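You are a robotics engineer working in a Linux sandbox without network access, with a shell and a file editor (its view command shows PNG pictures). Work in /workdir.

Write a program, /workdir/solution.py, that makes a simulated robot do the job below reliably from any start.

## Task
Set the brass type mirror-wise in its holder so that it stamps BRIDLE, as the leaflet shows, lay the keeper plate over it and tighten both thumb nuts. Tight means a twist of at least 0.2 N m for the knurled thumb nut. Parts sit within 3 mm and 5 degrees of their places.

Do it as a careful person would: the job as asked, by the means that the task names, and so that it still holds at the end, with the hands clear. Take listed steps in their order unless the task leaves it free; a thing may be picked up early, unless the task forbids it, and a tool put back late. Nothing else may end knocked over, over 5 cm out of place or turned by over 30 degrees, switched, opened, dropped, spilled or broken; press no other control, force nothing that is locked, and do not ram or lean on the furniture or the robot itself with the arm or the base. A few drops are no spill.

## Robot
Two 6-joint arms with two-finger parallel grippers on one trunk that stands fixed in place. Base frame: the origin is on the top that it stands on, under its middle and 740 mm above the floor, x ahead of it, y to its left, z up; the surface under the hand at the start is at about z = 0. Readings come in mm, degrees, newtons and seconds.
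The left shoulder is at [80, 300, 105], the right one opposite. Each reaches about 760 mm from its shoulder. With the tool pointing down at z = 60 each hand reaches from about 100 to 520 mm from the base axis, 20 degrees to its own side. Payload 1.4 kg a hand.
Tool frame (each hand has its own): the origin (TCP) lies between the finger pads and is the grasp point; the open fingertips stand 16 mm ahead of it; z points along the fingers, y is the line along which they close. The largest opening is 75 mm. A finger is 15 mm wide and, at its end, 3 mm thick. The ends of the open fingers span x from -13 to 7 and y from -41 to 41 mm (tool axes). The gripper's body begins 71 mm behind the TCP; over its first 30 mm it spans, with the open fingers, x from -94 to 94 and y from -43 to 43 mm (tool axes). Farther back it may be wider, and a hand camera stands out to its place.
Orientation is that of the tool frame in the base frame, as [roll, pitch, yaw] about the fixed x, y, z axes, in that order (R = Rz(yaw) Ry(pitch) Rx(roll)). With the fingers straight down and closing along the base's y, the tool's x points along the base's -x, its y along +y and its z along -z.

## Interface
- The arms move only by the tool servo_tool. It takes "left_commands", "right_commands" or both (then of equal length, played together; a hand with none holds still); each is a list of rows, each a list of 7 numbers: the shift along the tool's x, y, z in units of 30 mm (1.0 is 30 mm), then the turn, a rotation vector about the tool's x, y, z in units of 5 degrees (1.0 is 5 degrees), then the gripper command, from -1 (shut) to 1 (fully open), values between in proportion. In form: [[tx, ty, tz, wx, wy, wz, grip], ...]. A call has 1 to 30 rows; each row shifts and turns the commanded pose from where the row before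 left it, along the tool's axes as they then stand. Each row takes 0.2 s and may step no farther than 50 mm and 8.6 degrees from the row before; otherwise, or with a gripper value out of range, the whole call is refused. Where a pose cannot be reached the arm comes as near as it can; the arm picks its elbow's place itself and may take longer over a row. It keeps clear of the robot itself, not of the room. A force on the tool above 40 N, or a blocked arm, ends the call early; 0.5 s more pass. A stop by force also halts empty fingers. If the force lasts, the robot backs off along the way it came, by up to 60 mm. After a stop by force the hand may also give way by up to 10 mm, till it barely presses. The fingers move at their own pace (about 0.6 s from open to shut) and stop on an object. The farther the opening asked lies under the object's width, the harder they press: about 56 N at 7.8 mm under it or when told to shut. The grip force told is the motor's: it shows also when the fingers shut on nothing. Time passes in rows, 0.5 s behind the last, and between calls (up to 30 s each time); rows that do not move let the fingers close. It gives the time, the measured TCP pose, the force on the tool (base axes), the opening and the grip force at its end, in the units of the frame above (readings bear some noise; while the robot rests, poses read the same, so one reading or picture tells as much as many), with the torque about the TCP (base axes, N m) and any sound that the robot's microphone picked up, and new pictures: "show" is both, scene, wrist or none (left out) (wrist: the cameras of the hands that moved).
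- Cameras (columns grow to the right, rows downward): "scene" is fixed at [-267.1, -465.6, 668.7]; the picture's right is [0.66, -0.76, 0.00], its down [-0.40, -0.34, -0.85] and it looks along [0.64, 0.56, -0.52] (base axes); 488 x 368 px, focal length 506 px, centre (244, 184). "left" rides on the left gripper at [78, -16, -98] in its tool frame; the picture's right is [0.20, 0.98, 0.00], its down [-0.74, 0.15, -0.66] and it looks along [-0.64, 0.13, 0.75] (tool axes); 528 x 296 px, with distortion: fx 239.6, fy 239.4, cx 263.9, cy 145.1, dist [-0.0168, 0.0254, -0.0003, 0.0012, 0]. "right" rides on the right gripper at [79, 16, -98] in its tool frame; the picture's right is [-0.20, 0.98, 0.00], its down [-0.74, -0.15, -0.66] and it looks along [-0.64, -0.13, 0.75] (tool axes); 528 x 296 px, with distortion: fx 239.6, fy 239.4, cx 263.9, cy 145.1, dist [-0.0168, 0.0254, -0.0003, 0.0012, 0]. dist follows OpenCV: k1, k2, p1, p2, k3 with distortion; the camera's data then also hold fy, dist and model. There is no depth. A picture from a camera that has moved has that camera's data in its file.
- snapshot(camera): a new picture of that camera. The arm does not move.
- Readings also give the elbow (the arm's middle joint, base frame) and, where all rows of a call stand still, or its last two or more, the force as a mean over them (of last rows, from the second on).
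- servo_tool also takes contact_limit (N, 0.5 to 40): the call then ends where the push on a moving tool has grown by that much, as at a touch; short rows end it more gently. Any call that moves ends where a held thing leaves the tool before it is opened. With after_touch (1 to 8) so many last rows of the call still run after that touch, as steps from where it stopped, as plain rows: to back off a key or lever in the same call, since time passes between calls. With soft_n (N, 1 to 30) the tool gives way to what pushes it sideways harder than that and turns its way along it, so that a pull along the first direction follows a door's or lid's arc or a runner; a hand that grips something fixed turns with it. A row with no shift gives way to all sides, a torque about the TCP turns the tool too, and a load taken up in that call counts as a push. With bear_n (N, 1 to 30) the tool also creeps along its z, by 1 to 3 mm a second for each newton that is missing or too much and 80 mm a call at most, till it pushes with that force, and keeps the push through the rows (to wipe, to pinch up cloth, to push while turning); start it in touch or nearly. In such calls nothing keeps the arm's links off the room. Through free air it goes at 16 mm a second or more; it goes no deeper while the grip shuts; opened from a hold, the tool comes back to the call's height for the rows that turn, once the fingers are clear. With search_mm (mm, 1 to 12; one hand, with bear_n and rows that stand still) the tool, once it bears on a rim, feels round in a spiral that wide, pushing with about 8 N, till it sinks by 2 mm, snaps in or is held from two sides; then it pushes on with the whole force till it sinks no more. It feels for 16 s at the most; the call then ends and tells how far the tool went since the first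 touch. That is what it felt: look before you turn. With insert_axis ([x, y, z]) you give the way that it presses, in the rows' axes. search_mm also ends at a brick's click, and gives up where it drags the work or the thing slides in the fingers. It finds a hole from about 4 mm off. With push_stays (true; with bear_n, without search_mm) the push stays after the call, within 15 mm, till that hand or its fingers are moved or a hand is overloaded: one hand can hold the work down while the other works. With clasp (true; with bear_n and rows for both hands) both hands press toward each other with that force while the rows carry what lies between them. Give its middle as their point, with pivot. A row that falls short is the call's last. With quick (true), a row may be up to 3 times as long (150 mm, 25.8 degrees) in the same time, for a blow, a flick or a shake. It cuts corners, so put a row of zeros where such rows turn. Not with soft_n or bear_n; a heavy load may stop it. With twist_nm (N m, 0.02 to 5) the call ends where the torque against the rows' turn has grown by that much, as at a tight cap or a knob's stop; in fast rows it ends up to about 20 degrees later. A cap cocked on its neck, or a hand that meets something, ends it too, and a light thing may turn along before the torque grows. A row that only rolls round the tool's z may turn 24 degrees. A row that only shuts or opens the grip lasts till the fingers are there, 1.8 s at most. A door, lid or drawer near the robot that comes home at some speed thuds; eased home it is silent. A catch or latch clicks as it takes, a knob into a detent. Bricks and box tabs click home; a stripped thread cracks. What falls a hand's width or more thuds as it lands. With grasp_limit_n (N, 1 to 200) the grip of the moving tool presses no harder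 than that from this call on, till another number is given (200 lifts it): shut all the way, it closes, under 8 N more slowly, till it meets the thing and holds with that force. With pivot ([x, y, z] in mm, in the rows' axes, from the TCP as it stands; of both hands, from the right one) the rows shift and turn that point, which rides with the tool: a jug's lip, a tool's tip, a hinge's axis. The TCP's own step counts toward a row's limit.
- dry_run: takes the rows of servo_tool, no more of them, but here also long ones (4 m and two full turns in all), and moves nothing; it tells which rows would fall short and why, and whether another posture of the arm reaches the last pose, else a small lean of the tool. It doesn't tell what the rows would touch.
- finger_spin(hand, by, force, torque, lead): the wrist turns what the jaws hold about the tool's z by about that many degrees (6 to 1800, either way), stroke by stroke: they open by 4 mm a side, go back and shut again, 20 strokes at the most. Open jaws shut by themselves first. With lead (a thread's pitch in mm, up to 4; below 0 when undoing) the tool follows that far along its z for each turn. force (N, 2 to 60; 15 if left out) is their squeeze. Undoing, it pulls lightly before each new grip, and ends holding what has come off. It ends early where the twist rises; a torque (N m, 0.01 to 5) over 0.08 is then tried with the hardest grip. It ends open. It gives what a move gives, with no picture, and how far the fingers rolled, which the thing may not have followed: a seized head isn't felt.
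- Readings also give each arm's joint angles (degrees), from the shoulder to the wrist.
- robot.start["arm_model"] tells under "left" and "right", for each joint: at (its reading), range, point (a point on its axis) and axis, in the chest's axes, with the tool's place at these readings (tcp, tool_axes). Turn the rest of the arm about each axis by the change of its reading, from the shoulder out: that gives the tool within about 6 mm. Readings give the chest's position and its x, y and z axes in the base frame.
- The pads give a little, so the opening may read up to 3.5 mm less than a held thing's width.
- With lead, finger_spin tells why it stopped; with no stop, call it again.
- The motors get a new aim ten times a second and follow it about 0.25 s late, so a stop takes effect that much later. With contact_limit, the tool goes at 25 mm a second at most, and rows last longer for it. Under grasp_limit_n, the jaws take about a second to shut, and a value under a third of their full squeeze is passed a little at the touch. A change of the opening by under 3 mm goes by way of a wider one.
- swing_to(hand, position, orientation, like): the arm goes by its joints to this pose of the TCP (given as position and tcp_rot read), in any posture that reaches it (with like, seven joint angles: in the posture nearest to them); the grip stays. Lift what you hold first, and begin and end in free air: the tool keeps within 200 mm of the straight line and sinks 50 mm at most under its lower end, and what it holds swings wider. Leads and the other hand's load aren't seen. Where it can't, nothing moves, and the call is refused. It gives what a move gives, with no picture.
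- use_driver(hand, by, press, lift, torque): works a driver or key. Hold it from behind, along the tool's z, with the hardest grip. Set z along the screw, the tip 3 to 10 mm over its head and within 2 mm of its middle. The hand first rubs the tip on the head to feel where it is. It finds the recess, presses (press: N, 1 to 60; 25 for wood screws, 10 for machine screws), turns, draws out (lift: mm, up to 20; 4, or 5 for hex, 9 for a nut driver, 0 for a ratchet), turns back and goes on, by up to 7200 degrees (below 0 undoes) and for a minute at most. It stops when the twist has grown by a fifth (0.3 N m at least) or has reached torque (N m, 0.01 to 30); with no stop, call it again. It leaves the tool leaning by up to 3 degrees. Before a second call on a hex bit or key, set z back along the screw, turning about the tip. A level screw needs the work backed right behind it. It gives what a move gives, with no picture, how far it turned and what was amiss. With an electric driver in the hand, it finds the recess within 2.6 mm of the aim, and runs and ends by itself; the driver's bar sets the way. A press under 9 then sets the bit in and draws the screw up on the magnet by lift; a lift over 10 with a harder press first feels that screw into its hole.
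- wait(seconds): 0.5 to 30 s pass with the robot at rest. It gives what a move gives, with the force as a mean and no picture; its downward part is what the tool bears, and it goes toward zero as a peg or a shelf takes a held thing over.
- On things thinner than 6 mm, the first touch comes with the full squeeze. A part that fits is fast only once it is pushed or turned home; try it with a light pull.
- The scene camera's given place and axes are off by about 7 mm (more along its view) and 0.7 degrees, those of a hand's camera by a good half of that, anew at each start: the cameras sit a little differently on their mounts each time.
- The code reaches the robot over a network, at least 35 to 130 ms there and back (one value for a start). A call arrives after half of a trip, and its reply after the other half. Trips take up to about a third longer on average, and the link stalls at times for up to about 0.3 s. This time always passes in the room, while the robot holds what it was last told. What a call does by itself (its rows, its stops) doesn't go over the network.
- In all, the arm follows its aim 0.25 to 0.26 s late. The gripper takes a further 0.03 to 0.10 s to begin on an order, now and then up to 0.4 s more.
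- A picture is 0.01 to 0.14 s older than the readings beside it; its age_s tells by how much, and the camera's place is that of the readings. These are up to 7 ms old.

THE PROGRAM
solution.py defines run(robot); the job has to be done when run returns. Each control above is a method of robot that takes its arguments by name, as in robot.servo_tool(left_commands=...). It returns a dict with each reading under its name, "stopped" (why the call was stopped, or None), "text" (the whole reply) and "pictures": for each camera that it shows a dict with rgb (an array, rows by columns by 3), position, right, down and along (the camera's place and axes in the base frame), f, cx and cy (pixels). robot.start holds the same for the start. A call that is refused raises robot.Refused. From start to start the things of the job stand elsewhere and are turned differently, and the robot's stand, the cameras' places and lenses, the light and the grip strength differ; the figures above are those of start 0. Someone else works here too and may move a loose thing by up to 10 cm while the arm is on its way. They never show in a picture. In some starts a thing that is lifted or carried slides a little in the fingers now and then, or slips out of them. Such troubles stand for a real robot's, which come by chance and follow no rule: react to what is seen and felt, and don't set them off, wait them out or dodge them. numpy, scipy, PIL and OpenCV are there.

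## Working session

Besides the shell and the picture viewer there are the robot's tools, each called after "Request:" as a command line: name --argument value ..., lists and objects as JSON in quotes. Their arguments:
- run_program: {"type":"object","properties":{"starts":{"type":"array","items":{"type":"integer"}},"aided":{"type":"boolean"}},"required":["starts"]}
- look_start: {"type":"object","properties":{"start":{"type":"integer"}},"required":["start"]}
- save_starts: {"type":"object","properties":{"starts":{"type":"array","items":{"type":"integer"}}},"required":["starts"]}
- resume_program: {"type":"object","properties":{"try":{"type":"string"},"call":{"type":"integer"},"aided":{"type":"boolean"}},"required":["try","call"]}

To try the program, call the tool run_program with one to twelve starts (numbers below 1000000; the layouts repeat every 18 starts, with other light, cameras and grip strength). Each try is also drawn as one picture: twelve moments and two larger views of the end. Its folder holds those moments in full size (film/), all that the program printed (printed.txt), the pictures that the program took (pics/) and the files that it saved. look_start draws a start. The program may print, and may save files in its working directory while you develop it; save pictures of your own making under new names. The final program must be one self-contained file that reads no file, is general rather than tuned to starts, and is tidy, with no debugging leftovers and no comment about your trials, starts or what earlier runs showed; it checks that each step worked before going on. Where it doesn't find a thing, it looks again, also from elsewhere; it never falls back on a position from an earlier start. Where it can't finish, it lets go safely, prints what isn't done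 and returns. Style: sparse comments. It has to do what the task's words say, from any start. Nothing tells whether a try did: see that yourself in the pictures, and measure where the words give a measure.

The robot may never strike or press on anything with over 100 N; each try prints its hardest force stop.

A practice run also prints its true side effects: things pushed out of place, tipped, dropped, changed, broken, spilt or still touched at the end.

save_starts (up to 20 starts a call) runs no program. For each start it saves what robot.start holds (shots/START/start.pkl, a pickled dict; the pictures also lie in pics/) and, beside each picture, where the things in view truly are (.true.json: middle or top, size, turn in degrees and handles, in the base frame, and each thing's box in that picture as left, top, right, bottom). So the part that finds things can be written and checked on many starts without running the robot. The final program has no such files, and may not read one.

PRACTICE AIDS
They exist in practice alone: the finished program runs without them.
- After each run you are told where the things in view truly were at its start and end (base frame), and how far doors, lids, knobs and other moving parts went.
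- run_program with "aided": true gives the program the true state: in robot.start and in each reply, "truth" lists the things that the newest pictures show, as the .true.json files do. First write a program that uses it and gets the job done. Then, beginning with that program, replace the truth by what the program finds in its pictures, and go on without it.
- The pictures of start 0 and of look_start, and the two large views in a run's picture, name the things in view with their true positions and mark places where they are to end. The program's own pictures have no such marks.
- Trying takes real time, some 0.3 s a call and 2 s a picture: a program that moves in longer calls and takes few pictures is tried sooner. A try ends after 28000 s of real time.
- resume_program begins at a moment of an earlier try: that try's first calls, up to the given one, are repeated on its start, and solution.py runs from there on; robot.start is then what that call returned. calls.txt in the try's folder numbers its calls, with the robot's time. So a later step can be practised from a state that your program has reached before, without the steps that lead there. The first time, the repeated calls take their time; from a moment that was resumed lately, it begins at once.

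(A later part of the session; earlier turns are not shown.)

View /tmp/m.png

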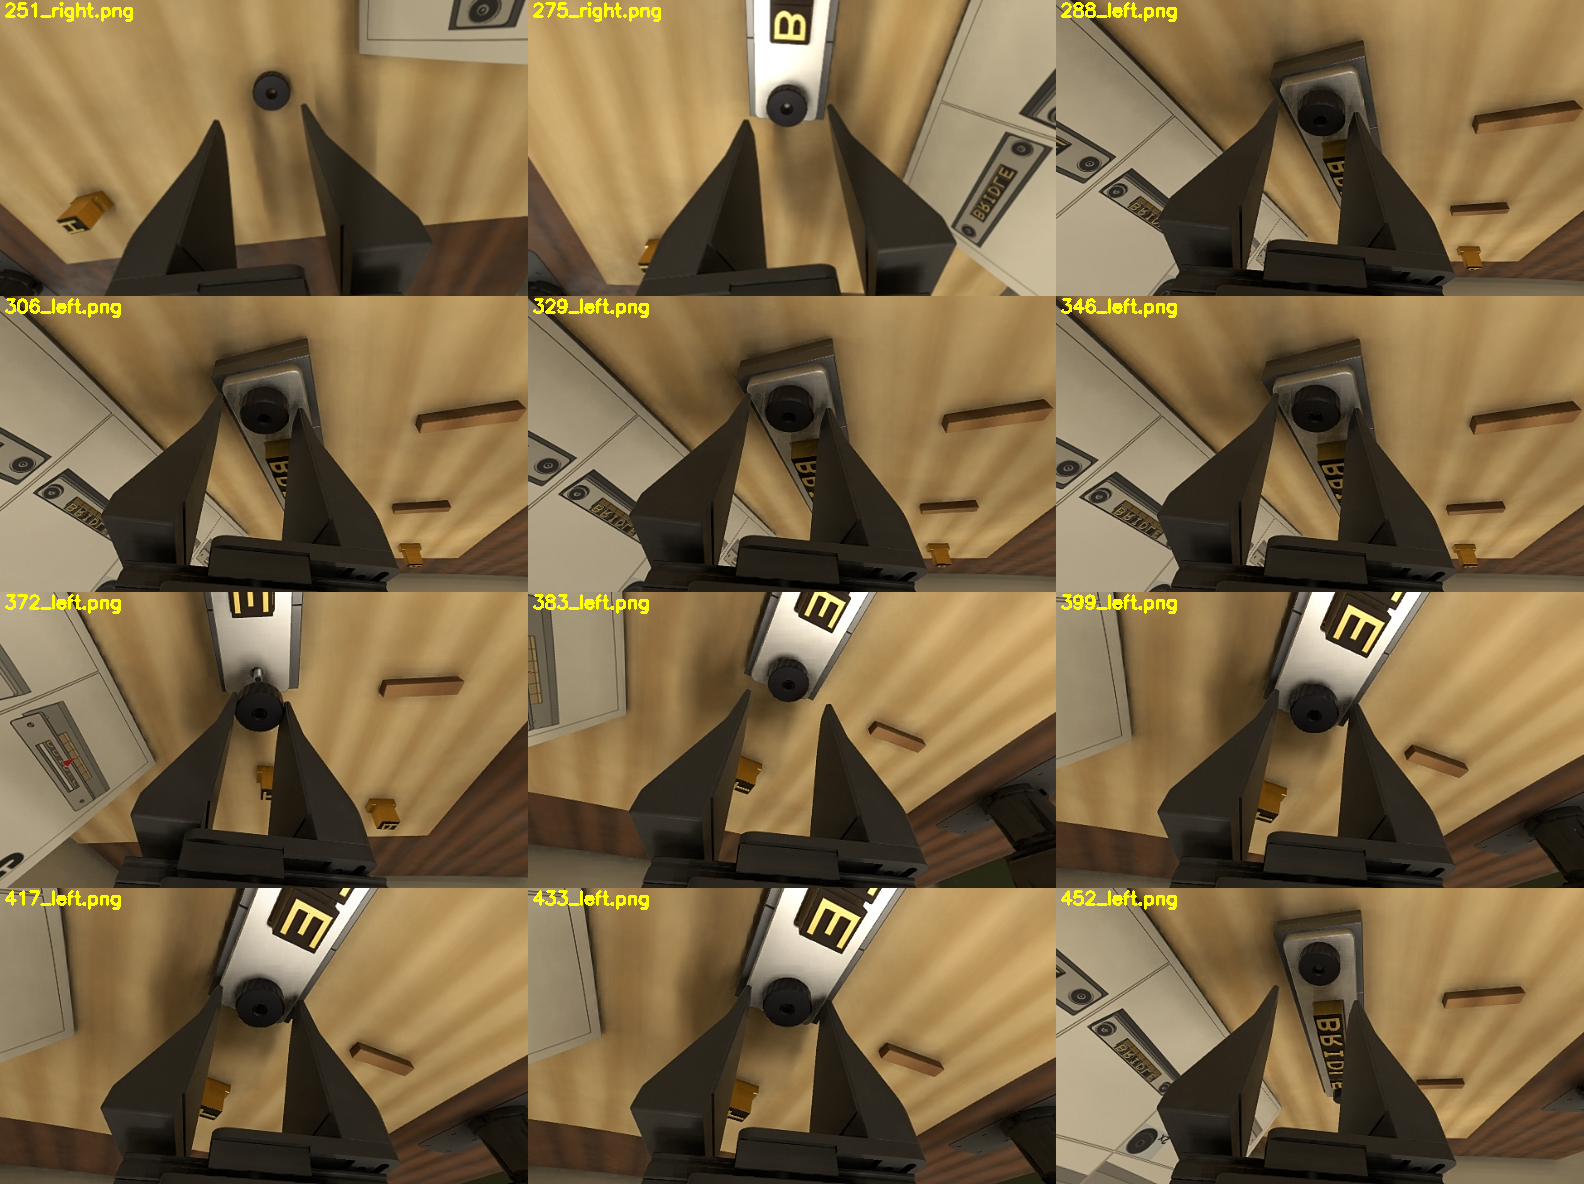

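Request:
run_program --starts '[4008,4027,4046,4065,4084,4103,5016,5035,5054,5073,5092,5111]'

```text
start 4008: the program ran to its end; ended at 775 s after 368 calls; force stops 0; side effects: none; picture: runs/024_start4008/film.png
truly, at the start (base frame, mm): brass letter b block middle [318.0, -234.0, 26.0], turned 134.0 degrees; brass letter r block middle [351.0, 424.0, 26.0], turned -66.0 degrees; brass letter i block middle [156.0, -111.0, 26.0], turned -107.0 degrees; brass letter d block middle [154.0, 306.0, 26.0], turned 64.0 degrees; brass letter l block middle [435.0, -172.0, 26.0], turned -26.0 degrees; brass letter e block middle [299.0, 76.0, 26.0], turned 1.0 degrees; slotted keeper plate middle [235.0, 185.0, 23.0], turned -90.0 degrees; knurled thumb nut middle [300.0, 357.0, 15.0], turned 135.0 degrees; knurled thumb nut middle [147.0, -25.0, 15.0], turned 67.0 degrees; brass letter t block middle [360.0, 370.0, 26.0], turned -97.0 degrees; steel type holder middle [365.0, 135.0, 28.0], turned -90.0 degrees; brass type work board middle [400.0, 135.0, 10.0], turned -90.0 degrees; brass type leaflet middle [579.0, 135.0, 142.0], turned -90.0 degrees; brass letter p block middle [220.0, 440.0, 26.0], turned -95.0 degrees; coiled belt strap middle [647.0, 276.0, 446.0], turned -113.0 degrees; coiled belt strap middle [647.0, 370.0, 449.0], turned 180.0 degrees
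truly, at the end (base frame, mm): brass letter b block middle [365.0, 84.0, 36.0], turned -90.0 degrees; brass letter r block middle [365.0, 104.0, 36.0], turned -90.0 degrees; brass letter i block middle [365.0, 124.0, 36.0], turned -90.0 degrees; brass letter d block middle [365.0, 144.0, 36.0], turned -90.0 degrees; brass letter l block middle [365.0, 164.0, 36.0], turned -90.0 degrees; brass letter e block middle [365.0, 186.0, 36.0], turned -90.0 degrees; slotted keeper plate middle [365.0, 135.0, 33.0], turned -90.0 degrees; knurled thumb nut middle [365.0, 235.0, 43.0], turned 111.0 degrees; knurled thumb nut middle [365.0, 35.0, 43.0], turned 38.0 degrees; brass letter p block middle [220.0, 440.0, 26.0], turned -95.0 degrees; brass letter t block middle [360.0, 370.0, 26.0], turned -97.0 degrees; brass letter h block middle [220.0, -170.0, 26.0], turned -84.0 degrees; steel type holder middle [365.0, 135.0, 28.0], turned -90.0 degrees; brass type work board middle [400.0, 135.0, 10.0], turned -90.0 degrees; brass type leaflet middle [579.0, 135.0, 142.0], turned -90.0 degrees
The type is set to stamp BRIDLE, the keeper plate is on and both nuts are tight.

start 4027: the program ran to its end; ended at 954 s after 463 calls; force stops 0; side effects: none; picture: runs/024_start4027/film.png
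truly, at the start (base frame, mm): brass letter b block middle [254.0, -139.0, 26.0], turned 109.0 degrees; brass letter r block middle [359.0, 461.0, 26.0], turned -55.0 degrees; brass letter i block middle [522.0, -170.0, 26.0], turned -124.0 degrees; brass letter d block middle [499.0, 468.0, 26.0], turned 22.0 degrees; brass letter l block middle [510.0, -230.0, 26.0], turned 86.0 degrees; brass letter e block middle [518.0, 258.0, 26.0], turned -82.0 degrees; slotted keeper plate middle [335.0, 135.0, 23.0], turned -90.0 degrees; knurled thumb nut middle [276.0, 309.0, 15.0], turned 15.0 degrees; knurled thumb nut middle [284.0, 25.0, 15.0], turned -97.0 degrees; brass letter t block middle [460.0, 320.0, 26.0], turned -97.0 degrees; brass letter h block middle [320.0, -220.0, 26.0], turned -84.0 degrees; brass letter p block middle [320.0, 390.0, 26.0], turned -95.0 degrees; steel type holder middle [465.0, 85.0, 28.0], turned -90.0 degrees; brass type work board middle [500.0, 85.0, 10.0], turned -90.0 degrees; brass type leaflet middle [679.0, 85.0, 142.0], turned -90.0 degrees
truly, at the end (base frame, mm): brass letter b block middle [465.0, 33.0, 36.0], turned -90.0 degrees; brass letter r block middle [465.0, 53.0, 36.0], turned -90.0 degrees; brass letter i block middle [465.0, 73.0, 36.0], turned 90.0 degrees; brass letter d block middle [465.0, 93.0, 36.0], turned -90.0 degrees; brass letter l block middle [465.0, 113.0, 36.0], turned -90.0 degrees; brass letter e block middle [466.0, 135.0, 36.0], turned -91.0 degrees; slotted keeper plate middle [464.0, 84.0, 33.0], turned -91.0 degrees; knurled thumb nut middle [465.0, 185.0, 43.0], turned -72.0 degrees; knurled thumb nut middle [465.0, -15.0, 43.0], turned -130.0 degrees; brass letter p block middle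 [320.0, 390.0, 26.0], turned -95.0 degrees; brass letter h block middle [320.0, -220.0, 26.0], turned -84.0 degrees; brass letter t block middle [460.0, 320.0, 26.0], turned -97.0 degrees; steel type holder middle [465.0, 85.0, 28.0], turned -90.0 degrees; brass type work board middle [500.0, 85.0, 10.0], turned -90.0 degrees
Setback: no hand can take the D block.
Setback: the nut left its stud.
The type is set to stamp BRIDLE, the keeper plate is on and both nuts are tight.

start 4046: the program ran to its end; ended at 937 s after 494 calls; force stops 0; side effects: none; picture: runs/024_start4046/film.png
truly, at the start (base frame, mm): brass letter b block middle [532.0, -35.0, 26.0], turned -82.0 degrees; brass letter r block middle [379.0, 442.0, 26.0], turned -150.0 degrees; brass letter i block middle [502.0, -290.0, 26.0], turned 16.0 degrees; brass letter d block middle [392.0, 153.0, 26.0], turned -143.0 degrees; brass letter l block middle [407.0, -172.0, 26.0], turned 21.0 degrees; brass letter e block middle [529.0, 393.0, 26.0], turned -171.0 degrees; slotted keeper plate middle [335.0, 135.0, 23.0], turned -90.0 degrees; knurled thumb nut middle [539.0, 214.0, 15.0], turned -162.0 degrees; knurled thumb nut middle [545.0, -250.0, 15.0], turned -177.0 degrees; brass letter t block middle [460.0, 320.0, 26.0], turned -97.0 degrees; brass letter h block middle [320.0, -220.0, 26.0], turned -84.0 degrees; brass letter p block middle [320.0, 390.0, 26.0], turned -95.0 degrees; steel type holder middle [465.0, 85.0, 28.0], turned -90.0 degrees; brass type work board middle [500.0, 85.0, 10.0], turned -90.0 degrees; brass type leaflet middle [679.0, 85.0, 142.0], turned -90.0 degrees
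truly, at the end (base frame, mm): brass letter b block middle [465.0, 34.0, 36.0], turned -90.0 degrees; brass letter r block middle [465.0, 54.0, 36.0], turned -90.0 degrees; brass letter i block middle [465.0, 74.0, 36.0], turned 90.0 degrees; brass letter d block middle [465.0, 94.0, 36.0], turned -90.0 degrees; brass letter l block middle [465.0, 114.0, 36.0], turned -90.0 degrees; brass letter e block middle [465.0, 135.0, 36.0], turned -90.0 degrees; slotted keeper plate middle [464.0, 84.0, 33.0], turned -90.0 degrees; knurled thumb nut middle [464.0, -15.0, 43.0], turned 125.0 degrees; knurled thumb nut middle [465.0, 185.0, 43.0], turned 156.0 degrees; brass letter p block middle [320.0, 390.0, 26.0], turned -95.0 degrees; brass letter h block middle [320.0, -220.0, 26.0], turned -84.0 degrees; brass letter t block middle [460.0, 320.0, 26.0], turned -97.0 degrees; steel type holder middle [465.0, 85.0, 28.0], turned -90.0 degrees; brass type work board middle [500.0, 85.0, 10.0], turned -90.0 degrees
The type is set to stamp BRIDLE, the keeper plate is on and both nuts are tight.

start 4065: the program ran to its end; ended at 1008 s after 530 calls; force stops 0; side effects: none; picture: runs/024_start4065/film.png
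truly, at the start (base frame, mm): brass letter b block middle [455.0, -140.0, 26.0], turned 31.0 degrees; brass letter r block middle [268.0, 391.0, 26.0], turned 173.0 degrees; brass letter i block middle [452.0, -296.0, 26.0], turned -57.0 degrees; brass letter d block middle [417.0, 336.0, 26.0], turned -4.0 degrees; brass letter l block middle [379.0, -286.0, 26.0], turned 37.0 degrees; brass letter e block middle [521.0, 358.0, 26.0], turned -166.0 degrees; slotted keeper plate middle [335.0, 135.0, 23.0], turned -90.0 degrees; knurled thumb nut middle [424.0, 428.0, 15.0], turned -132.0 degrees; knurled thumb nut middle [320.0, -168.0, 15.0], turned -128.0 degrees; brass letter t block middle [460.0, 320.0, 26.0], turned -97.0 degrees; brass letter h block middle [320.0, -220.0, 26.0], turned -84.0 degrees; brass letter p block middle [320.0, 390.0, 26.0], turned -95.0 degrees; steel type holder middle [465.0, 85.0, 28.0], turned -90.0 degrees; brass type work board middle [500.0, 85.0, 10.0], turned -90.0 degrees; brass type leaflet middle [679.0, 85.0, 142.0], turned -90.0 degrees
truly, at the end (base frame, mm): brass letter b block middle [465.0, 33.0, 36.0], turned -90.0 degrees; brass letter r block middle [465.0, 53.0, 36.0], turned -90.0 degrees; brass letter i block middle [465.0, 73.0, 36.0], turned 90.0 degrees; brass letter d block middle [465.0, 93.0, 36.0], turned -90.0 degrees; brass letter l block middle [465.0, 113.0, 36.0], turned -90.0 degrees; brass letter e block middle [465.0, 135.0, 36.0], turned -90.0 degrees; slotted keeper plate middle [464.0, 83.0, 33.0], turned -90.0 degrees; knurled thumb nut middle [465.0, 185.0, 43.0], turned 157.0 degrees; knurled thumb nut middle [465.0, -15.0, 43.0], turned -99.0 degrees; brass letter h block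 middle [320.0, -220.0, 26.0], turned -84.0 degrees; brass letter t block middle [460.0, 320.0, 26.0], turned -97.0 degrees; steel type holder middle [465.0, 85.0, 28.0], turned -90.0 degrees; brass type work board middle [500.0, 85.0, 10.0], turned -90.0 degrees
The type is set to stamp BRIDLE, the keeper plate is on and both nuts are tight.

start 4084: the program ran to its end; ended at 1201 s after 562 calls; force stops 0; side effects: none; picture: runs/024_start4084/film.png
truly, at the start (base frame, mm): brass letter b block middle [375.0, -146.0, 26.0], turned -2.0 degrees; brass letter r block middle [266.0, 293.0, 26.0], turned 138.0 degrees; brass letter i block middle [540.0, -49.0, 26.0], turned -47.0 degrees; brass letter d block middle [390.0, 297.0, 26.0], turned -103.0 degrees; brass letter l block middle [260.0, 80.0, 26.0], turned -53.0 degrees; brass letter e block middle [443.0, 492.0, 26.0], turned -112.0 degrees; slotted keeper plate middle [335.0, 185.0, 23.0], turned -90.0 degrees; knurled thumb nut middle [511.0, 293.0, 15.0], turned -66.0 degrees; knurled thumb nut middle [369.0, -234.0, 15.0], turned 87.0 degrees; brass letter t block middle [460.0, 370.0, 26.0], turned -97.0 degrees; brass letter h block middle [320.0, -170.0, 26.0], turned -84.0 degrees; brass letter p block middle [320.0, 440.0, 26.0], turned -95.0 degrees; steel type holder middle [465.0, 135.0, 28.0], turned -90.0 degrees; brass type work board middle [500.0, 135.0, 10.0], turned -90.0 degrees; brass type leaflet middle [679.0, 135.0, 142.0], turned -90.0 degrees
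truly, at the end (base frame, mm): brass letter b block middle [465.0, 84.0, 36.0], turned -90.0 degrees; brass letter r block middle [465.0, 104.0, 36.0], turned -90.0 degrees; brass letter i block middle [465.0, 124.0, 36.0], turned 90.0 degrees; brass letter d block middle [465.0, 144.0, 36.0], turned -90.0 degrees; brass letter l block middle [465.0, 164.0, 36.0], turned -90.0 degrees; brass letter e block middle [465.0, 185.0, 36.0], turned -90.0 degrees; slotted keeper plate middle [466.0, 134.0, 33.0], turned -90.0 degrees; knurled thumb nut middle [465.0, 35.0, 49.0], turned -97.0 degrees; knurled thumb nut middle [369.0, -234.0, 15.0], turned 87.0 degrees; brass letter p block middle [320.0, 440.0, 26.0], turned -95.0 degrees; brass letter t block middle [460.0, 370.0, 26.0], turned -97.0 degrees; brass letter h block middle [320.0, -170.0, 26.0], turned -84.0 degrees; steel type holder middle [465.0, 135.0, 28.0], turned -90.0 degrees; brass type work board middle [500.0, 135.0, 10.0], turned -90.0 degrees
Setback: the nut left its stud.
Setback: the nut left its stud.
Setback: the nut left its stud.
Setback: the nut left its stud.
Setback: the nut left its stud.
Setback: the nut left its stud.
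Setback: the nut left its stud.
Setback: the nut left its stud.
Setback: the nut left its stud.
Setback: the nut left its stud.
Setback: the nut left its stud.
Setback: the nut left its stud.
Gave up: the nut left its stud. Not done: tightening the right nut, tightening the left nut, going over the right nut again.

start 4103: the program ran to its end; ended at 787 s after 375 calls; force stops 0; side effects: ty e is still touched; picture: runs/024_start4103/film.png
truly, at the start (base frame, mm): brass letter b block middle [292.0, 95.0, 26.0], turned 23.0 degrees; brass letter r block middle [424.0, 234.0, 26.0], turned -74.0 degrees; brass letter i block middle [305.0, 35.0, 26.0], turned -47.0 degrees; brass letter d block middle [439.0, 441.0, 26.0], turned 129.0 degrees; brass letter l block middle [447.0, -108.0, 26.0], turned -65.0 degrees; brass letter e block middle [152.0, 175.0, 26.0], turned 39.0 degrees; slotted keeper plate middle [235.0, 185.0, 23.0], turned -90.0 degrees; knurled thumb nut middle [335.0, 328.0, 15.0], turned 11.0 degrees; knurled thumb nut middle [337.0, -251.0, 15.0], turned 175.0 degrees; brass letter t block middle [360.0, 370.0, 26.0], turned -97.0 degrees; steel type holder middle [365.0, 135.0, 28.0], turned -90.0 degrees; brass type work board middle [400.0, 135.0, 10.0], turned -90.0 degrees; brass type leaflet middle [579.0, 135.0, 142.0], turned -90.0 degrees; brass letter p block middle [220.0, 440.0, 26.0], turned -95.0 degrees; coiled belt strap middle [647.0, 276.0, 446.0], turned -113.0 degrees; coiled belt strap middle [647.0, 182.0, 443.0], turned -46.0 degrees
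truly, at the end (base frame, mm): brass letter b block middle [365.0, 84.0, 36.0], turned -90.0 degrees; brass letter r block middle [365.0, 104.0, 36.0], turned -90.0 degrees; brass letter i block middle [366.0, 124.0, 36.0], turned -90.0 degrees; brass letter d block middle [366.0, 144.0, 36.0], turned -90.0 degrees; brass letter l block middle [365.0, 164.0, 36.0], turned -90.0 degrees; brass letter e block middle [249.0, 389.0, 156.0], turned 27.0 degrees; slotted keeper plate middle [235.0, 185.0, 23.0], turned -90.0 degrees; knurled thumb nut middle [335.0, 328.0, 15.0], turned 11.0 degrees; knurled thumb nut middle [337.0, -251.0, 15.0], turned 175.0 degrees; brass letter p block middle [220.0, 440.0, 26.0], turned -95.0 degrees; brass letter t block middle [359.0, 369.0, 26.0], turned -96.0 degrees; brass letter h block middle [220.0, -170.0, 26.0], turned -84.0 degrees; steel type holder middle [365.0, 135.0, 28.0], turned -90.0 degrees; brass type work board middle [400.0, 135.0, 10.0], turned -90.0 degrees; brass type leaflet middle [579.0, 135.0, 142.0], turned -90.0 degrees
Setback: the B block slipped out of the hand.
Setback: the R block slipped out of the hand.
Setback: the E block slipped out of the hand.
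Setback: the E block was not found.
Setback: the block slipped out of the hand.
Setback: there is no room to set the E block down.
Setback: there is no room to set the E block down.
Setback: there is no room to set the E block down.
Setback: there is no room to set the E block down.
Setback: there is no room to set the E block down.
Setback: there is no room to set the E block down.
Setback: there is no room to set the E block down.
Setback: there is no room to set the E block down.
Setback: there is no room to set the E block down.
Gave up: there is no room to set the E block down. Not done: setting the E, laying the keeper plate, tightening the right nut, tightening the left nut, going over the right nut again.
While withdrawing: there is no room to set the E block down.

start 5016: the program ran to its end; ended at 811 s after 399 calls; force stops 0; side effects: none; picture: runs/024_start5016/film.png
truly, at the start (base frame, mm): brass letter b block middle [318.0, -234.0, 26.0], turned 134.0 degrees; brass letter r block middle [351.0, 424.0, 26.0], turned -66.0 degrees; brass letter i block middle [156.0, -111.0, 26.0], turned -107.0 degrees; brass letter d block middle [154.0, 306.0, 26.0], turned 64.0 degrees; brass letter l block middle [435.0, -172.0, 26.0], turned -26.0 degrees; brass letter e block middle [299.0, 76.0, 26.0], turned 1.0 degrees; slotted keeper plate middle [235.0, 185.0, 23.0], turned -90.0 degrees; knurled thumb nut middle [300.0, 357.0, 15.0], turned 135.0 degrees; knurled thumb nut middle [147.0, -25.0, 15.0], turned 67.0 degrees; brass letter t block middle [360.0, 370.0, 26.0], turned -97.0 degrees; steel type holder middle [365.0, 135.0, 28.0], turned -90.0 degrees; brass type work board middle [400.0, 135.0, 10.0], turned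 -90.0 degrees; brass type leaflet middle [579.0, 135.0, 142.0], turned -90.0 degrees; brass letter h block middle [220.0, -170.0, 26.0], turned -84.0 degrees; coiled belt strap middle [647.0, 276.0, 446.0], turned -113.0 degrees; coiled belt strap middle [647.0, 370.0, 449.0], turned 180.0 degrees
truly, at the end (base frame, mm): brass letter b block middle [365.0, 84.0, 36.0], turned -90.0 degrees; brass letter r block middle [365.0, 104.0, 36.0], turned -90.0 degrees; brass letter i block middle [365.0, 124.0, 36.0], turned 90.0 degrees; brass letter d block middle [365.0, 144.0, 36.0], turned -90.0 degrees; brass letter l block middle [365.0, 164.0, 36.0], turned -90.0 degrees; brass letter e block middle [365.0, 184.0, 36.0], turned -91.0 degrees; slotted keeper plate middle [366.0, 134.0, 33.0], turned -90.0 degrees; knurled thumb nut middle [365.0, 235.0, 43.0], turned 110.0 degrees; knurled thumb nut middle [365.0, 35.0, 43.0], turned 41.0 degrees; brass letter p block middle [220.0, 440.0, 26.0], turned -95.0 degrees; brass letter t block middle [360.0, 370.0, 26.0], turned -97.0 degrees; steel type holder middle [365.0, 135.0, 28.0], turned -90.0 degrees; brass type work board middle [400.0, 135.0, 10.0], turned -90.0 degrees; brass type leaflet middle [579.0, 135.0, 142.0], turned -90.0 degrees
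The type is set to stamp BRIDLE, the keeper plate is on and both nuts are tight.

start 5035: the program ran to its end; ended at 929 s after 470 calls; force stops 0; side effects: none; picture: runs/024_start5035/film.png
truly, at the start (base frame, mm): brass letter b block middle [254.0, -139.0, 26.0], turned 109.0 degrees; brass letter r block middle [359.0, 461.0, 26.0], turned -55.0 degrees; brass letter i block middle [522.0, -170.0, 26.0], turned -124.0 degrees; brass letter d block middle [499.0, 468.0, 26.0], turned 22.0 degrees; brass letter l block middle [510.0, -230.0, 26.0], turned 86.0 degrees; brass letter e block middle [518.0, 258.0, 26.0], turned -82.0 degrees; slotted keeper plate middle [335.0, 135.0, 23.0], turned -90.0 degrees; knurled thumb nut middle [276.0, 309.0, 15.0], turned 15.0 degrees; knurled thumb nut middle [284.0, 25.0, 15.0], turned -97.0 degrees; brass letter t block middle [460.0, 320.0, 26.0], turned -97.0 degrees; brass letter h block middle [320.0, -220.0, 26.0], turned -84.0 degrees; brass letter p block middle [320.0, 390.0, 26.0], turned -95.0 degrees; steel type holder middle [465.0, 85.0, 28.0], turned -90.0 degrees; brass type work board middle [500.0, 85.0, 10.0], turned -90.0 degrees; brass type leaflet middle [679.0, 85.0, 142.0], turned -90.0 degrees
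truly, at the end (base frame, mm): brass letter b block middle [465.0, 34.0, 36.0], turned -90.0 degrees; brass letter r block middle [465.0, 54.0, 36.0], turned -90.0 degrees; brass letter i block middle [465.0, 74.0, 36.0], turned 90.0 degrees; brass letter d block middle [465.0, 94.0, 36.0], turned -90.0 degrees; brass letter l block middle [465.0, 114.0, 36.0], turned -90.0 degrees; brass letter e block middle [466.0, 135.0, 36.0], turned -90.0 degrees; slotted keeper plate middle [464.0, 84.0, 33.0], turned -91.0 degrees; knurled thumb nut middle [466.0, 185.0, 43.0], turned -70.0 degrees; knurled thumb nut middle [465.0, -15.0, 43.0], turned -127.0 degrees; brass letter p block middle [320.0, 390.0, 26.0], turned -95.0 degrees; brass letter h block middle [320.0, -220.0, 26.0], turned -84.0 degrees; brass letter t block middle [460.0, 320.0, 26.0], turned -97.0 degrees; steel type holder middle [465.0, 85.0, 28.0], turned -90.0 degrees; brass type work board middle [500.0, 85.0, 10.0], turned -90.0 degrees
The type is set to stamp BRIDLE, the keeper plate is on and both nuts are tight.

start 5054: the program ran to its end; ended at 939 s after 494 calls; force stops 0; side effects: none; picture: runs/024_start5054/film.png
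truly, at the start (base frame, mm): brass letter b block middle [532.0, -35.0, 26.0], turned -82.0 degrees; brass letter r block middle [379.0, 442.0, 26.0], turned -150.0 degrees; brass letter i block middle [502.0, -290.0, 26.0], turned 16.0 degrees; brass letter d block middle [392.0, 153.0, 26.0], turned -143.0 degrees; brass letter l block middle [407.0, -172.0, 26.0], turned 21.0 degrees; brass letter e block middle [529.0, 393.0, 26.0], turned -171.0 degrees; slotted keeper plate middle [335.0, 135.0, 23.0], turned -90.0 degrees; knurled thumb nut middle [539.0, 214.0, 15.0], turned -162.0 degrees; knurled thumb nut middle [545.0, -250.0, 15.0], turned -177.0 degrees; brass letter t block middle [460.0, 320.0, 26.0], turned -97.0 degrees; brass letter h block middle [320.0, -220.0, 26.0], turned -84.0 degrees; brass letter p block middle [320.0, 390.0, 26.0], turned -95.0 degrees; steel type holder middle [465.0, 85.0, 28.0], turned -90.0 degrees; brass type work board middle [500.0, 85.0, 10.0], turned -90.0 degrees; brass type leaflet middle [679.0, 85.0, 142.0], turned -90.0 degrees
truly, at the end (base frame, mm): brass letter b block middle [465.0, 34.0, 36.0], turned -90.0 degrees; brass letter r block middle [465.0, 54.0, 36.0], turned -90.0 degrees; brass letter i block middle [465.0, 74.0, 36.0], turned -90.0 degrees; brass letter d block middle [465.0, 94.0, 36.0], turned -90.0 degrees; brass letter l block middle [465.0, 114.0, 36.0], turned -90.0 degrees; brass letter e block middle [465.0, 135.0, 36.0], turned -91.0 degrees; slotted keeper plate middle [464.0, 84.0, 33.0], turned -91.0 degrees; knurled thumb nut middle [465.0, -15.0, 43.0], turned 119.0 degrees; knurled thumb nut middle [465.0, 185.0, 43.0], turned 165.0 degrees; brass letter h block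 middle [320.0, -220.0, 26.0], turned -84.0 degrees; brass letter t block middle [460.0, 320.0, 26.0], turned -97.0 degrees; steel type holder middle [465.0, 85.0, 28.0], turned -90.0 degrees; brass type work board middle [500.0, 85.0, 10.0], turned -90.0 degrees
The type is set to stamp BRIDLE, the keeper plate is on and both nuts are tight.

start 5073: the program ran to its end; ended at 1136 s after 580 calls; force stops 0; side effects: none; picture: runs/024_start5073/film.png
truly, at the start (base frame, mm): brass letter b block middle [455.0, -140.0, 26.0], turned 31.0 degrees; brass letter r block middle [268.0, 391.0, 26.0], turned 173.0 degrees; brass letter i block middle [452.0, -296.0, 26.0], turned -57.0 degrees; brass letter d block middle [417.0, 336.0, 26.0], turned -4.0 degrees; brass letter l block middle [379.0, -286.0, 26.0], turned 37.0 degrees; brass letter e block middle [521.0, 358.0, 26.0], turned -166.0 degrees; slotted keeper plate middle [335.0, 135.0, 23.0], turned -90.0 degrees; knurled thumb nut middle [424.0, 428.0, 15.0], turned -132.0 degrees; knurled thumb nut middle [320.0, -168.0, 15.0], turned -128.0 degrees; brass letter t block middle [460.0, 320.0, 26.0], turned -97.0 degrees; brass letter h block middle [320.0, -220.0, 26.0], turned -84.0 degrees; brass letter p block middle [320.0, 390.0, 26.0], turned -95.0 degrees; steel type holder middle [465.0, 85.0, 28.0], turned -90.0 degrees; brass type work board middle [500.0, 85.0, 10.0], turned -90.0 degrees; brass type leaflet middle [679.0, 85.0, 142.0], turned -90.0 degrees
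truly, at the end (base frame, mm): brass letter b block middle [465.0, 33.0, 36.0], turned -90.0 degrees; brass letter r block middle [465.0, 54.0, 36.0], turned -90.0 degrees; brass letter i block middle [465.0, 74.0, 36.0], turned 90.0 degrees; brass letter d block middle [465.0, 94.0, 36.0], turned -90.0 degrees; brass letter l block middle [465.0, 114.0, 36.0], turned -90.0 degrees; brass letter e block middle [465.0, 135.0, 36.0], turned -90.0 degrees; slotted keeper plate middle [464.0, 84.0, 33.0], turned -90.0 degrees; knurled thumb nut middle [465.0, 185.0, 43.0], turned 158.0 degrees; knurled thumb nut middle [465.0, -15.0, 43.0], turned -95.0 degrees; brass letter p block middle [320.0, 390.0, 26.0], turned -95.0 degrees; brass letter h block middle [320.0, -220.0, 26.0], turned -84.0 degrees; brass letter t block middle [460.0, 320.0, 26.0], turned -97.0 degrees; steel type holder middle [465.0, 85.0, 28.0], turned -90.0 degrees; brass type work board middle [500.0, 85.0, 10.0], turned -90.0 degrees
Setback: the B block slipped out of the hand.
Setback: the I block slipped out of the hand.
Setback: the plate slipped out of the hand.
The type is set to stamp BRIDLE, the keeper plate is on and both nuts are tight.

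start 5092: the program ran to its end; ended at 812 s after 420 calls; force stops 0; side effects: none; picture: runs/024_start5092/film.png
truly, at the start (base frame, mm): brass letter b block middle [375.0, -146.0, 26.0], turned -2.0 degrees; brass letter r block middle [266.0, 293.0, 26.0], turned 138.0 degrees; brass letter i block middle [540.0, -49.0, 26.0], turned -47.0 degrees; brass letter d block middle [390.0, 297.0, 26.0], turned -103.0 degrees; brass letter l block middle [260.0, 80.0, 26.0], turned -53.0 degrees; brass letter e block middle [443.0, 492.0, 26.0], turned -112.0 degrees; slotted keeper plate middle [335.0, 185.0, 23.0], turned -90.0 degrees; knurled thumb nut middle [511.0, 293.0, 15.0], turned -66.0 degrees; knurled thumb nut middle [369.0, -234.0, 15.0], turned 87.0 degrees; brass letter t block middle [460.0, 370.0, 26.0], turned -97.0 degrees; brass letter h block middle [320.0, -170.0, 26.0], turned -84.0 degrees; brass letter p block middle [320.0, 440.0, 26.0], turned -95.0 degrees; steel type holder middle [465.0, 135.0, 28.0], turned -90.0 degrees; brass type work board middle [500.0, 135.0, 10.0], turned -90.0 degrees; brass type leaflet middle [679.0, 135.0, 142.0], turned -90.0 degrees
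truly, at the end (base frame, mm): brass letter b block middle [465.0, 84.0, 36.0], turned -90.0 degrees; brass letter r block middle [465.0, 104.0, 36.0], turned -90.0 degrees; brass letter i block middle [465.0, 124.0, 36.0], turned 90.0 degrees; brass letter d block middle [465.0, 144.0, 36.0], turned -90.0 degrees; brass letter l block middle [465.0, 164.0, 36.0], turned -90.0 degrees; brass letter e block middle [465.0, 185.0, 36.0], turned -90.0 degrees; slotted keeper plate middle [464.0, 136.0, 33.0], turned -90.0 degrees; knurled thumb nut middle [465.0, 35.0, 43.0], turned -128.0 degrees; knurled thumb nut middle [465.0, 235.0, 43.0], turned 167.0 degrees; brass letter p block middle [320.0, 440.0, 26.0], turned -95.0 degrees; brass letter t block middle [460.0, 370.0, 26.0], turned -97.0 degrees; brass letter h block middle [320.0, -170.0, 26.0], turned -84.0 degrees; steel type holder middle [465.0, 135.0, 28.0], turned -90.0 degrees; brass type work board middle [500.0, 135.0, 10.0], turned -90.0 degrees
The type is set to stamp BRIDLE, the keeper plate is on and both nuts are tight.

start 5111: the program ran to its end; ended at 802 s after 377 calls; force stops 0; side effects: none; picture: runs/024_start5111/film.png
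truly, at the start (base frame, mm): brass letter b block middle [292.0, 95.0, 26.0], turned 23.0 degrees; brass letter r block middle [424.0, 234.0, 26.0], turned -74.0 degrees; brass letter i block middle [305.0, 35.0, 26.0], turned -47.0 degrees; brass letter d block middle [439.0, 441.0, 26.0], turned 129.0 degrees; brass letter l block middle [447.0, -108.0, 26.0], turned -65.0 degrees; brass letter e block middle [152.0, 175.0, 26.0], turned 39.0 degrees; slotted keeper plate middle [235.0, 185.0, 23.0], turned -90.0 degrees; knurled thumb nut middle [335.0, 328.0, 15.0], turned 11.0 degrees; knurled thumb nut middle [337.0, -251.0, 15.0], turned 175.0 degrees; brass letter t block middle [360.0, 370.0, 26.0], turned -97.0 degrees; steel type holder middle [365.0, 135.0, 28.0], turned -90.0 degrees; brass type work board middle [400.0, 135.0, 10.0], turned -90.0 degrees; brass type leaflet middle [579.0, 135.0, 142.0], turned -90.0 degrees; brass letter p block middle [220.0, 440.0, 26.0], turned -95.0 degrees; coiled belt strap middle [647.0, 276.0, 446.0], turned -113.0 degrees; coiled belt strap middle [647.0, 182.0, 443.0], turned -46.0 degrees
truly, at the end (base frame, mm): brass letter b block middle [364.0, 84.0, 36.0], turned -90.0 degrees; brass letter r block middle [365.0, 104.0, 36.0], turned -90.0 degrees; brass letter i block middle [365.0, 124.0, 36.0], turned -90.0 degrees; brass letter d block middle [364.0, 144.0, 36.0], turned -90.0 degrees; brass letter l block middle [365.0, 164.0, 36.0], turned -90.0 degrees; brass letter e block middle [365.0, 186.0, 36.0], turned -90.0 degrees; slotted keeper plate middle [364.0, 135.0, 33.0], turned -90.0 degrees; knurled thumb nut middle [365.0, 235.0, 43.0], turned -19.0 degrees; knurled thumb nut middle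 [365.0, 35.0, 43.0], turned -154.0 degrees; brass letter p block middle [220.0, 440.0, 26.0], turned -95.0 degrees; brass letter t block middle [360.0, 370.0, 26.0], turned -97.0 degrees; brass letter h block middle [220.0, -170.0, 26.0], turned -84.0 degrees; steel type holder middle [365.0, 135.0, 28.0], turned -90.0 degrees; brass type work board middle [400.0, 135.0, 10.0], turned -90.0 degrees; brass type leaflet middle [579.0, 135.0, 142.0], turned -90.0 degrees
The type is set to stamp BRIDLE, the keeper plate is on and both nuts are tight.
```

```bash
cd /workdir; wc -l src/* dev/*.py | tail -60; cat dev/build.py; cat dev/ed.py; cat dev/wrap.py
```

```text
    43 dev/lib.py
    13 dev/mont.py
     8 dev/mp.py
    23 dev/rp.py
    70 dev/st.py
     5 dev/st2.py
    14 dev/t1.py
    13 dev/t10.py
    30 dev/t11.py
    11 dev/t12.py
    13 dev/t13.py
     6 dev/t14.py
    11 dev/t15.py
     7 dev/t16.py
    14 dev/t17.py
    21 dev/t18.py
    16 dev/t19.py
    50 dev/t2.py
    25 dev/t20.py
    10 dev/t21.py
    11 dev/t22.py
     6 dev/t23.py
    36 dev/t24.py
    23 dev/t25.py
    37 dev/t26.py
    24 dev/t27.py
    10 dev/t28.py
     8 dev/t29.py
    19 dev/t3.py
    14 dev/t30.py
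    26 dev/t31.py
    16 dev/t32.py
    18 dev/t33.py
     3 dev/t34.py
    28 dev/t35.py
    18 dev/t36.py
    16 dev/t37.py
    13 dev/t38.py
     6 dev/t39.py
    25 dev/t4.py
    30 dev/t40.py
     6 dev/t41.py
    18 dev/t5.py
    50 dev/t6.py
    10 dev/t7.py
    17 dev/t8.py
    23 dev/t9.py
    32 dev/vis0.py
   137 dev/wrap.py
    16 dev/x1.py
    28 dev/x10.py
    23 dev/x2.py
    23 dev/x3.py
     9 dev/x4.py
    27 dev/x5.py
    22 dev/x6.py
    64 dev/x7.py
    23 dev/x8.py
    26 dev/x9.py
  3778 total
import sys, glob
def text(extra=()):
    parts = [open(f).read().rstrip('\n') for f in sorted(glob.glob('/workdir/src/[a-z]_*.py'))] + [open(f).read() for f in extra]
    return '\n\n\n'.join(parts).rstrip('\n') + '\n'
if __name__ == '__main__':
    open('/workdir/solution.py', 'w').write(text(sys.argv[1:]))
def sub(path, old, new):
    path = '/workdir/src/' + path; s = open(path).read(); assert s.count(old) == 1, (path, s.count(old), old); open(path, 'w').write(s.replace(old, new))
def between(path, first, last, new):
    """Replaces from the start of first up to the start of last."""
    path = '/workdir/src/' + path; s = open(path).read(); assert s.count(first) == 1, (path, s.count(first), first)
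    i = s.index(first); j = s.index(last, i + 1) if last else len(s); open(path, 'w').write(s[:i] + new + s[j:])
# ---- development wrapper
import pickle, time, sys, os, traceback
np.set_printoptions(precision=2, suppress=True, linewidth=200)
def tname(t):
    n = t['name']
    return n.split()[2].upper() if 'letter' in n else 'nut' if 'nut' in n else 'plate' if 'plate' in n else 'holder' if 'holder' in n else 'leaflet' if 'leaflet' in n else None
LIMIT = 3600
import builtins
LOG = None
def say(*a, **k): builtins.print(*a, file=LOG, flush=True)
def print(*a, **k):
    if LOG: say(f'>>>> [{REC.n}]', *a)
    builtins.print(f'[{REC.n}]' if REC else '', *a)
class Recorder:
    def __init__(s, robot):
        s.robot, s.start, s.Refused, s.n, s.truth = robot, robot.start, robot.Refused, 0, {}
        s.f = open('log.pkl', 'wb'); s.keep('start', {}, robot.start); s.t0 = time.time(); s.inside = 0
    def keep(s, name, kw, r):
        pickle.dump((name, kw, dict(r, real=time.time())), s.f); s.f.flush()
        if r.get('pictures'): s.fresh = r.get('truth') or []
    def __getattr__(s, name):
        def call(**kw):
            if time.time() - s.t0 > LIMIT: raise SystemError('dev time limit')
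            t = time.time(); r = getattr(s.robot, name)(**kw); s.inside += time.time() - t; s.n += 1; s.keep(name, kw, r)
            if r.get('stopped'): say(f'   [{s.n}] stopped:', r['stopped'])
            extra = [k for k in r if not k.startswith(('left_', 'right_', 'chest', 'left joints', 'right joints')) and k not in ('stopped', 'text', 'pictures', 'truth', 'time_s')]
            if extra: say(f'   [{s.n}] extra:', {k: r[k] for k in extra})
            return r
        return call
def truth_errors(world, truth, arm):
    out = []
    for th in world.things:
        if th.misses: out.append(th.name + '!' * th.misses)
        if th.seen != world.pictures: continue
        c = [t for t in truth if tname(t) == th.name or th.name == 'block' and 'letter' in t['name']]; W = th.where()
        if th.name == 'leaflet' or not c: out.append(f'{th.name}@{W[0,3]:.0f},{W[1,3]:.0f},{heading(W):.0f}'); continue
        P = carry(W, th.shape.centre)
        t = min(c, key=lambda t: norm(np.array(t['centre'][:2]) - P[:2])); d = P - t['centre']
        a = 0 if th.name == 'nut' else wrap(heading(W) - t['yaw'])
        if th.name in 'IH' or not th.small: a = wrap(2 * a) / 2
        out.append(f"{th.name}{'*' if th.hand else ''} {d[0]:.1f},{d[1]:.1f},{d[2]:.1f},{a:.0f}")
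    return ' | '.join(out) + (' hints ' + ' '.join(f'{k[0]}{s[0]:.0f},{s[1]:.0f}' for k, s in world.hints) if world.hints else '')
REC = None
_init = Sighting.__init__
def _logged(self, world, arm, picture):
    pickle.dump((REC.n, dump_world(world), arm.name, picture, REC.fresh), REC.g); REC.g.flush()
    t = time.time(); _init(self, world, arm, picture)
    say(f'  [{REC.n}] pic {world.pictures} {arm.name[0]} {time.time() - t:.1f}s', truth_errors(world, REC.fresh, arm))
Sighting.__init__ = _logged
SHAPES = dict(BLOCKS, holder=HOLDER, plate=PLATE, nut=NUT, leaflet=LEAFLET, rests=RESTS, block=PLAIN_BLOCK)
def dump_world(w):
    plain = lambda o, drop: {k: v for k, v in vars(o).items() if k not in drop}
    return pickle.dumps(dict(world=plain(w, ('arms', 'things')),
        arms=[dict(plain(a, ('robot', 'world', 'lens', 'model', 'held', 'reply')), lens=vars(a.lens), model=(a.side, a.model.drawn_mount, a.model.errors)) for a in w.arms],
        things=[dict(plain(t, ('shape', 'hand')), hand=t.hand and w.arms.index(t.hand)) for t in w.things]))
def load_world(data, robot=None):
    d = pickle.loads(data); w = World(); vars(w).update(d['world'])
    for a in d['arms']:
        arm = Arm.__new__(Arm); vars(arm).update(a, robot=robot, world=w, held=None); arm.lens = Lens.__new__(Lens); vars(arm.lens).update(a['lens']); arm.model = Calibration(*a['model']); w.arms.append(arm)
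    for t in d['things']:
        th = Thing(t['name'], SHAPES[t['name']], t['pose'], t['slot']); vars(th).update(t); th.hand = None if t['hand'] is None else w.arms[t['hand']]
        if th.hand: th.hand.held = th
        w.things.append(th)
    return w
def checkpoint(job, label=''):
    state = {k: v for k, v in vars(job).items() if k not in ('world', 'arms', 'left', 'right')}
    pickle.dump((dump_world(job.world), state), open(f'cp{REC.n}.pkl', 'wb')); say(f'== checkpoint {REC.n} {label}')
def restore(path, robot):
    data, state = pickle.load(open(path, 'rb')); job = Job.__new__(Job); vars(job).update(state)
    job.world = load_world(data, robot); job.arms = job.world.arms
    for a in job.arms:
        a.read(robot.start)
        if not hasattr(a, 'aim'): a.aim = a.reading
    return job
def begin(robot):
    global REC, LOG
    LOG = open('log.txt', 'w')
    REC = Recorder(robot); REC.g = open('sight.pkl', 'wb'); REC.fresh = robot.start.get('truth') or []
    return REC
def finish():
    print(f'calls {REC.n} real {time.time() - REC.t0:.0f}s of which robot {REC.inside:.0f}s')

VERBOSE = True
_read = Arm.read
def _lread(self, reply): _read(self, reply); self.force = np.array(reply[self.name + '_contact_force'])
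Arm.read = _lread
_move = Arm.move
def _lmove(self, T, stride=20.0, **o):
    e0 = self.error(T); r = _move(self, T, stride, **o)
    if VERBOSE: say(f'    [{REC.n}] move', e0, '->', self.error(T), 'F', self.force, o or '')
    return r
Arm.move = _lmove
def traced(cls, name, show=lambda *a, **k: ''):
    f = getattr(cls, name)
    def g(self, *a, **k):
        if REC is None: return f(self, *a, **k)
        say(f'[{REC.n}] {name}', show(*a, **k)); t = time.time() - REC.inside; r = f(self, *a, **k); t = time.time() - REC.inside - t
        if t > 3: say(f'   ({name} computed {t:.0f}s)')
        return r
    setattr(cls, name, g)
traced(Handler, 'pick', lambda t, a, g: f'{t.name} {a.name} at {t.pose[:2,3]} grasp {turn_of(g.pose @ pose(R=DOWN)).round()} cost {g.cost}')
traced(Handler, 'set_aside', lambda a, w: f'{w[:2,3]} {heading(w):.0f}')
traced(Handler, 'choose_grasp')
def held_state(arm):
    th, h = arm.held, arm.world.get('holder')
    if not th: return ''
    T = inv(h.pose) @ th.where()
    return f'{th.name} {T[:3, 3]} rot {np.r_[turn_of(T @ flat(0, 0, 0, -heading(T)))[:2], heading(T)]}'
_press = Arm.press
def _lpress(self, targets, *a, **o):
    r = _press(self, targets, *a, **o)
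    if VERBOSE: say(f'    [{REC.n}] press ->', held_state(self), 'F', self.force, 'M', self.moment, o or '')
    return r
Arm.press = _lpress
traced(Handler, 'move_aside', lambda t: f'{t.name} {t.centre()} tilt {tilt(t.pose):.0f}')
traced(Scout, 'examine', lambda k, s, f: f'{k} {s}')
traced(Sighting, 'salvage', lambda e, k, s: f'{k} {s}')
traced(Job, 'check_row')
traced(Job, 'work_down')

def tr(kind):
    return [(t['centre'], t['yaw'], t['tilt']) for t in REC.fresh if tname(t) == kind]
traced(Job, 'plan_stroke')

def records(path):
    out = []
    with open(path, 'rb') as f:
        while True:
            try: out.append(pickle.load(f))
            except Exception: return out
def restore_at(run, n, robot, cp):
    """The job as it was at the picture taken in call n."""
    job = restore(f'/workdir/runs/{run}/{cp}.pkl', robot)
    rec = next(r for r in records(f'/workdir/runs/{run}/sight.pkl') if r[0] == n)
    job.world = load_world(rec[1], robot); job.arms = job.world.arms
    for a in job.arms: a.read(robot.start)
    return job
```

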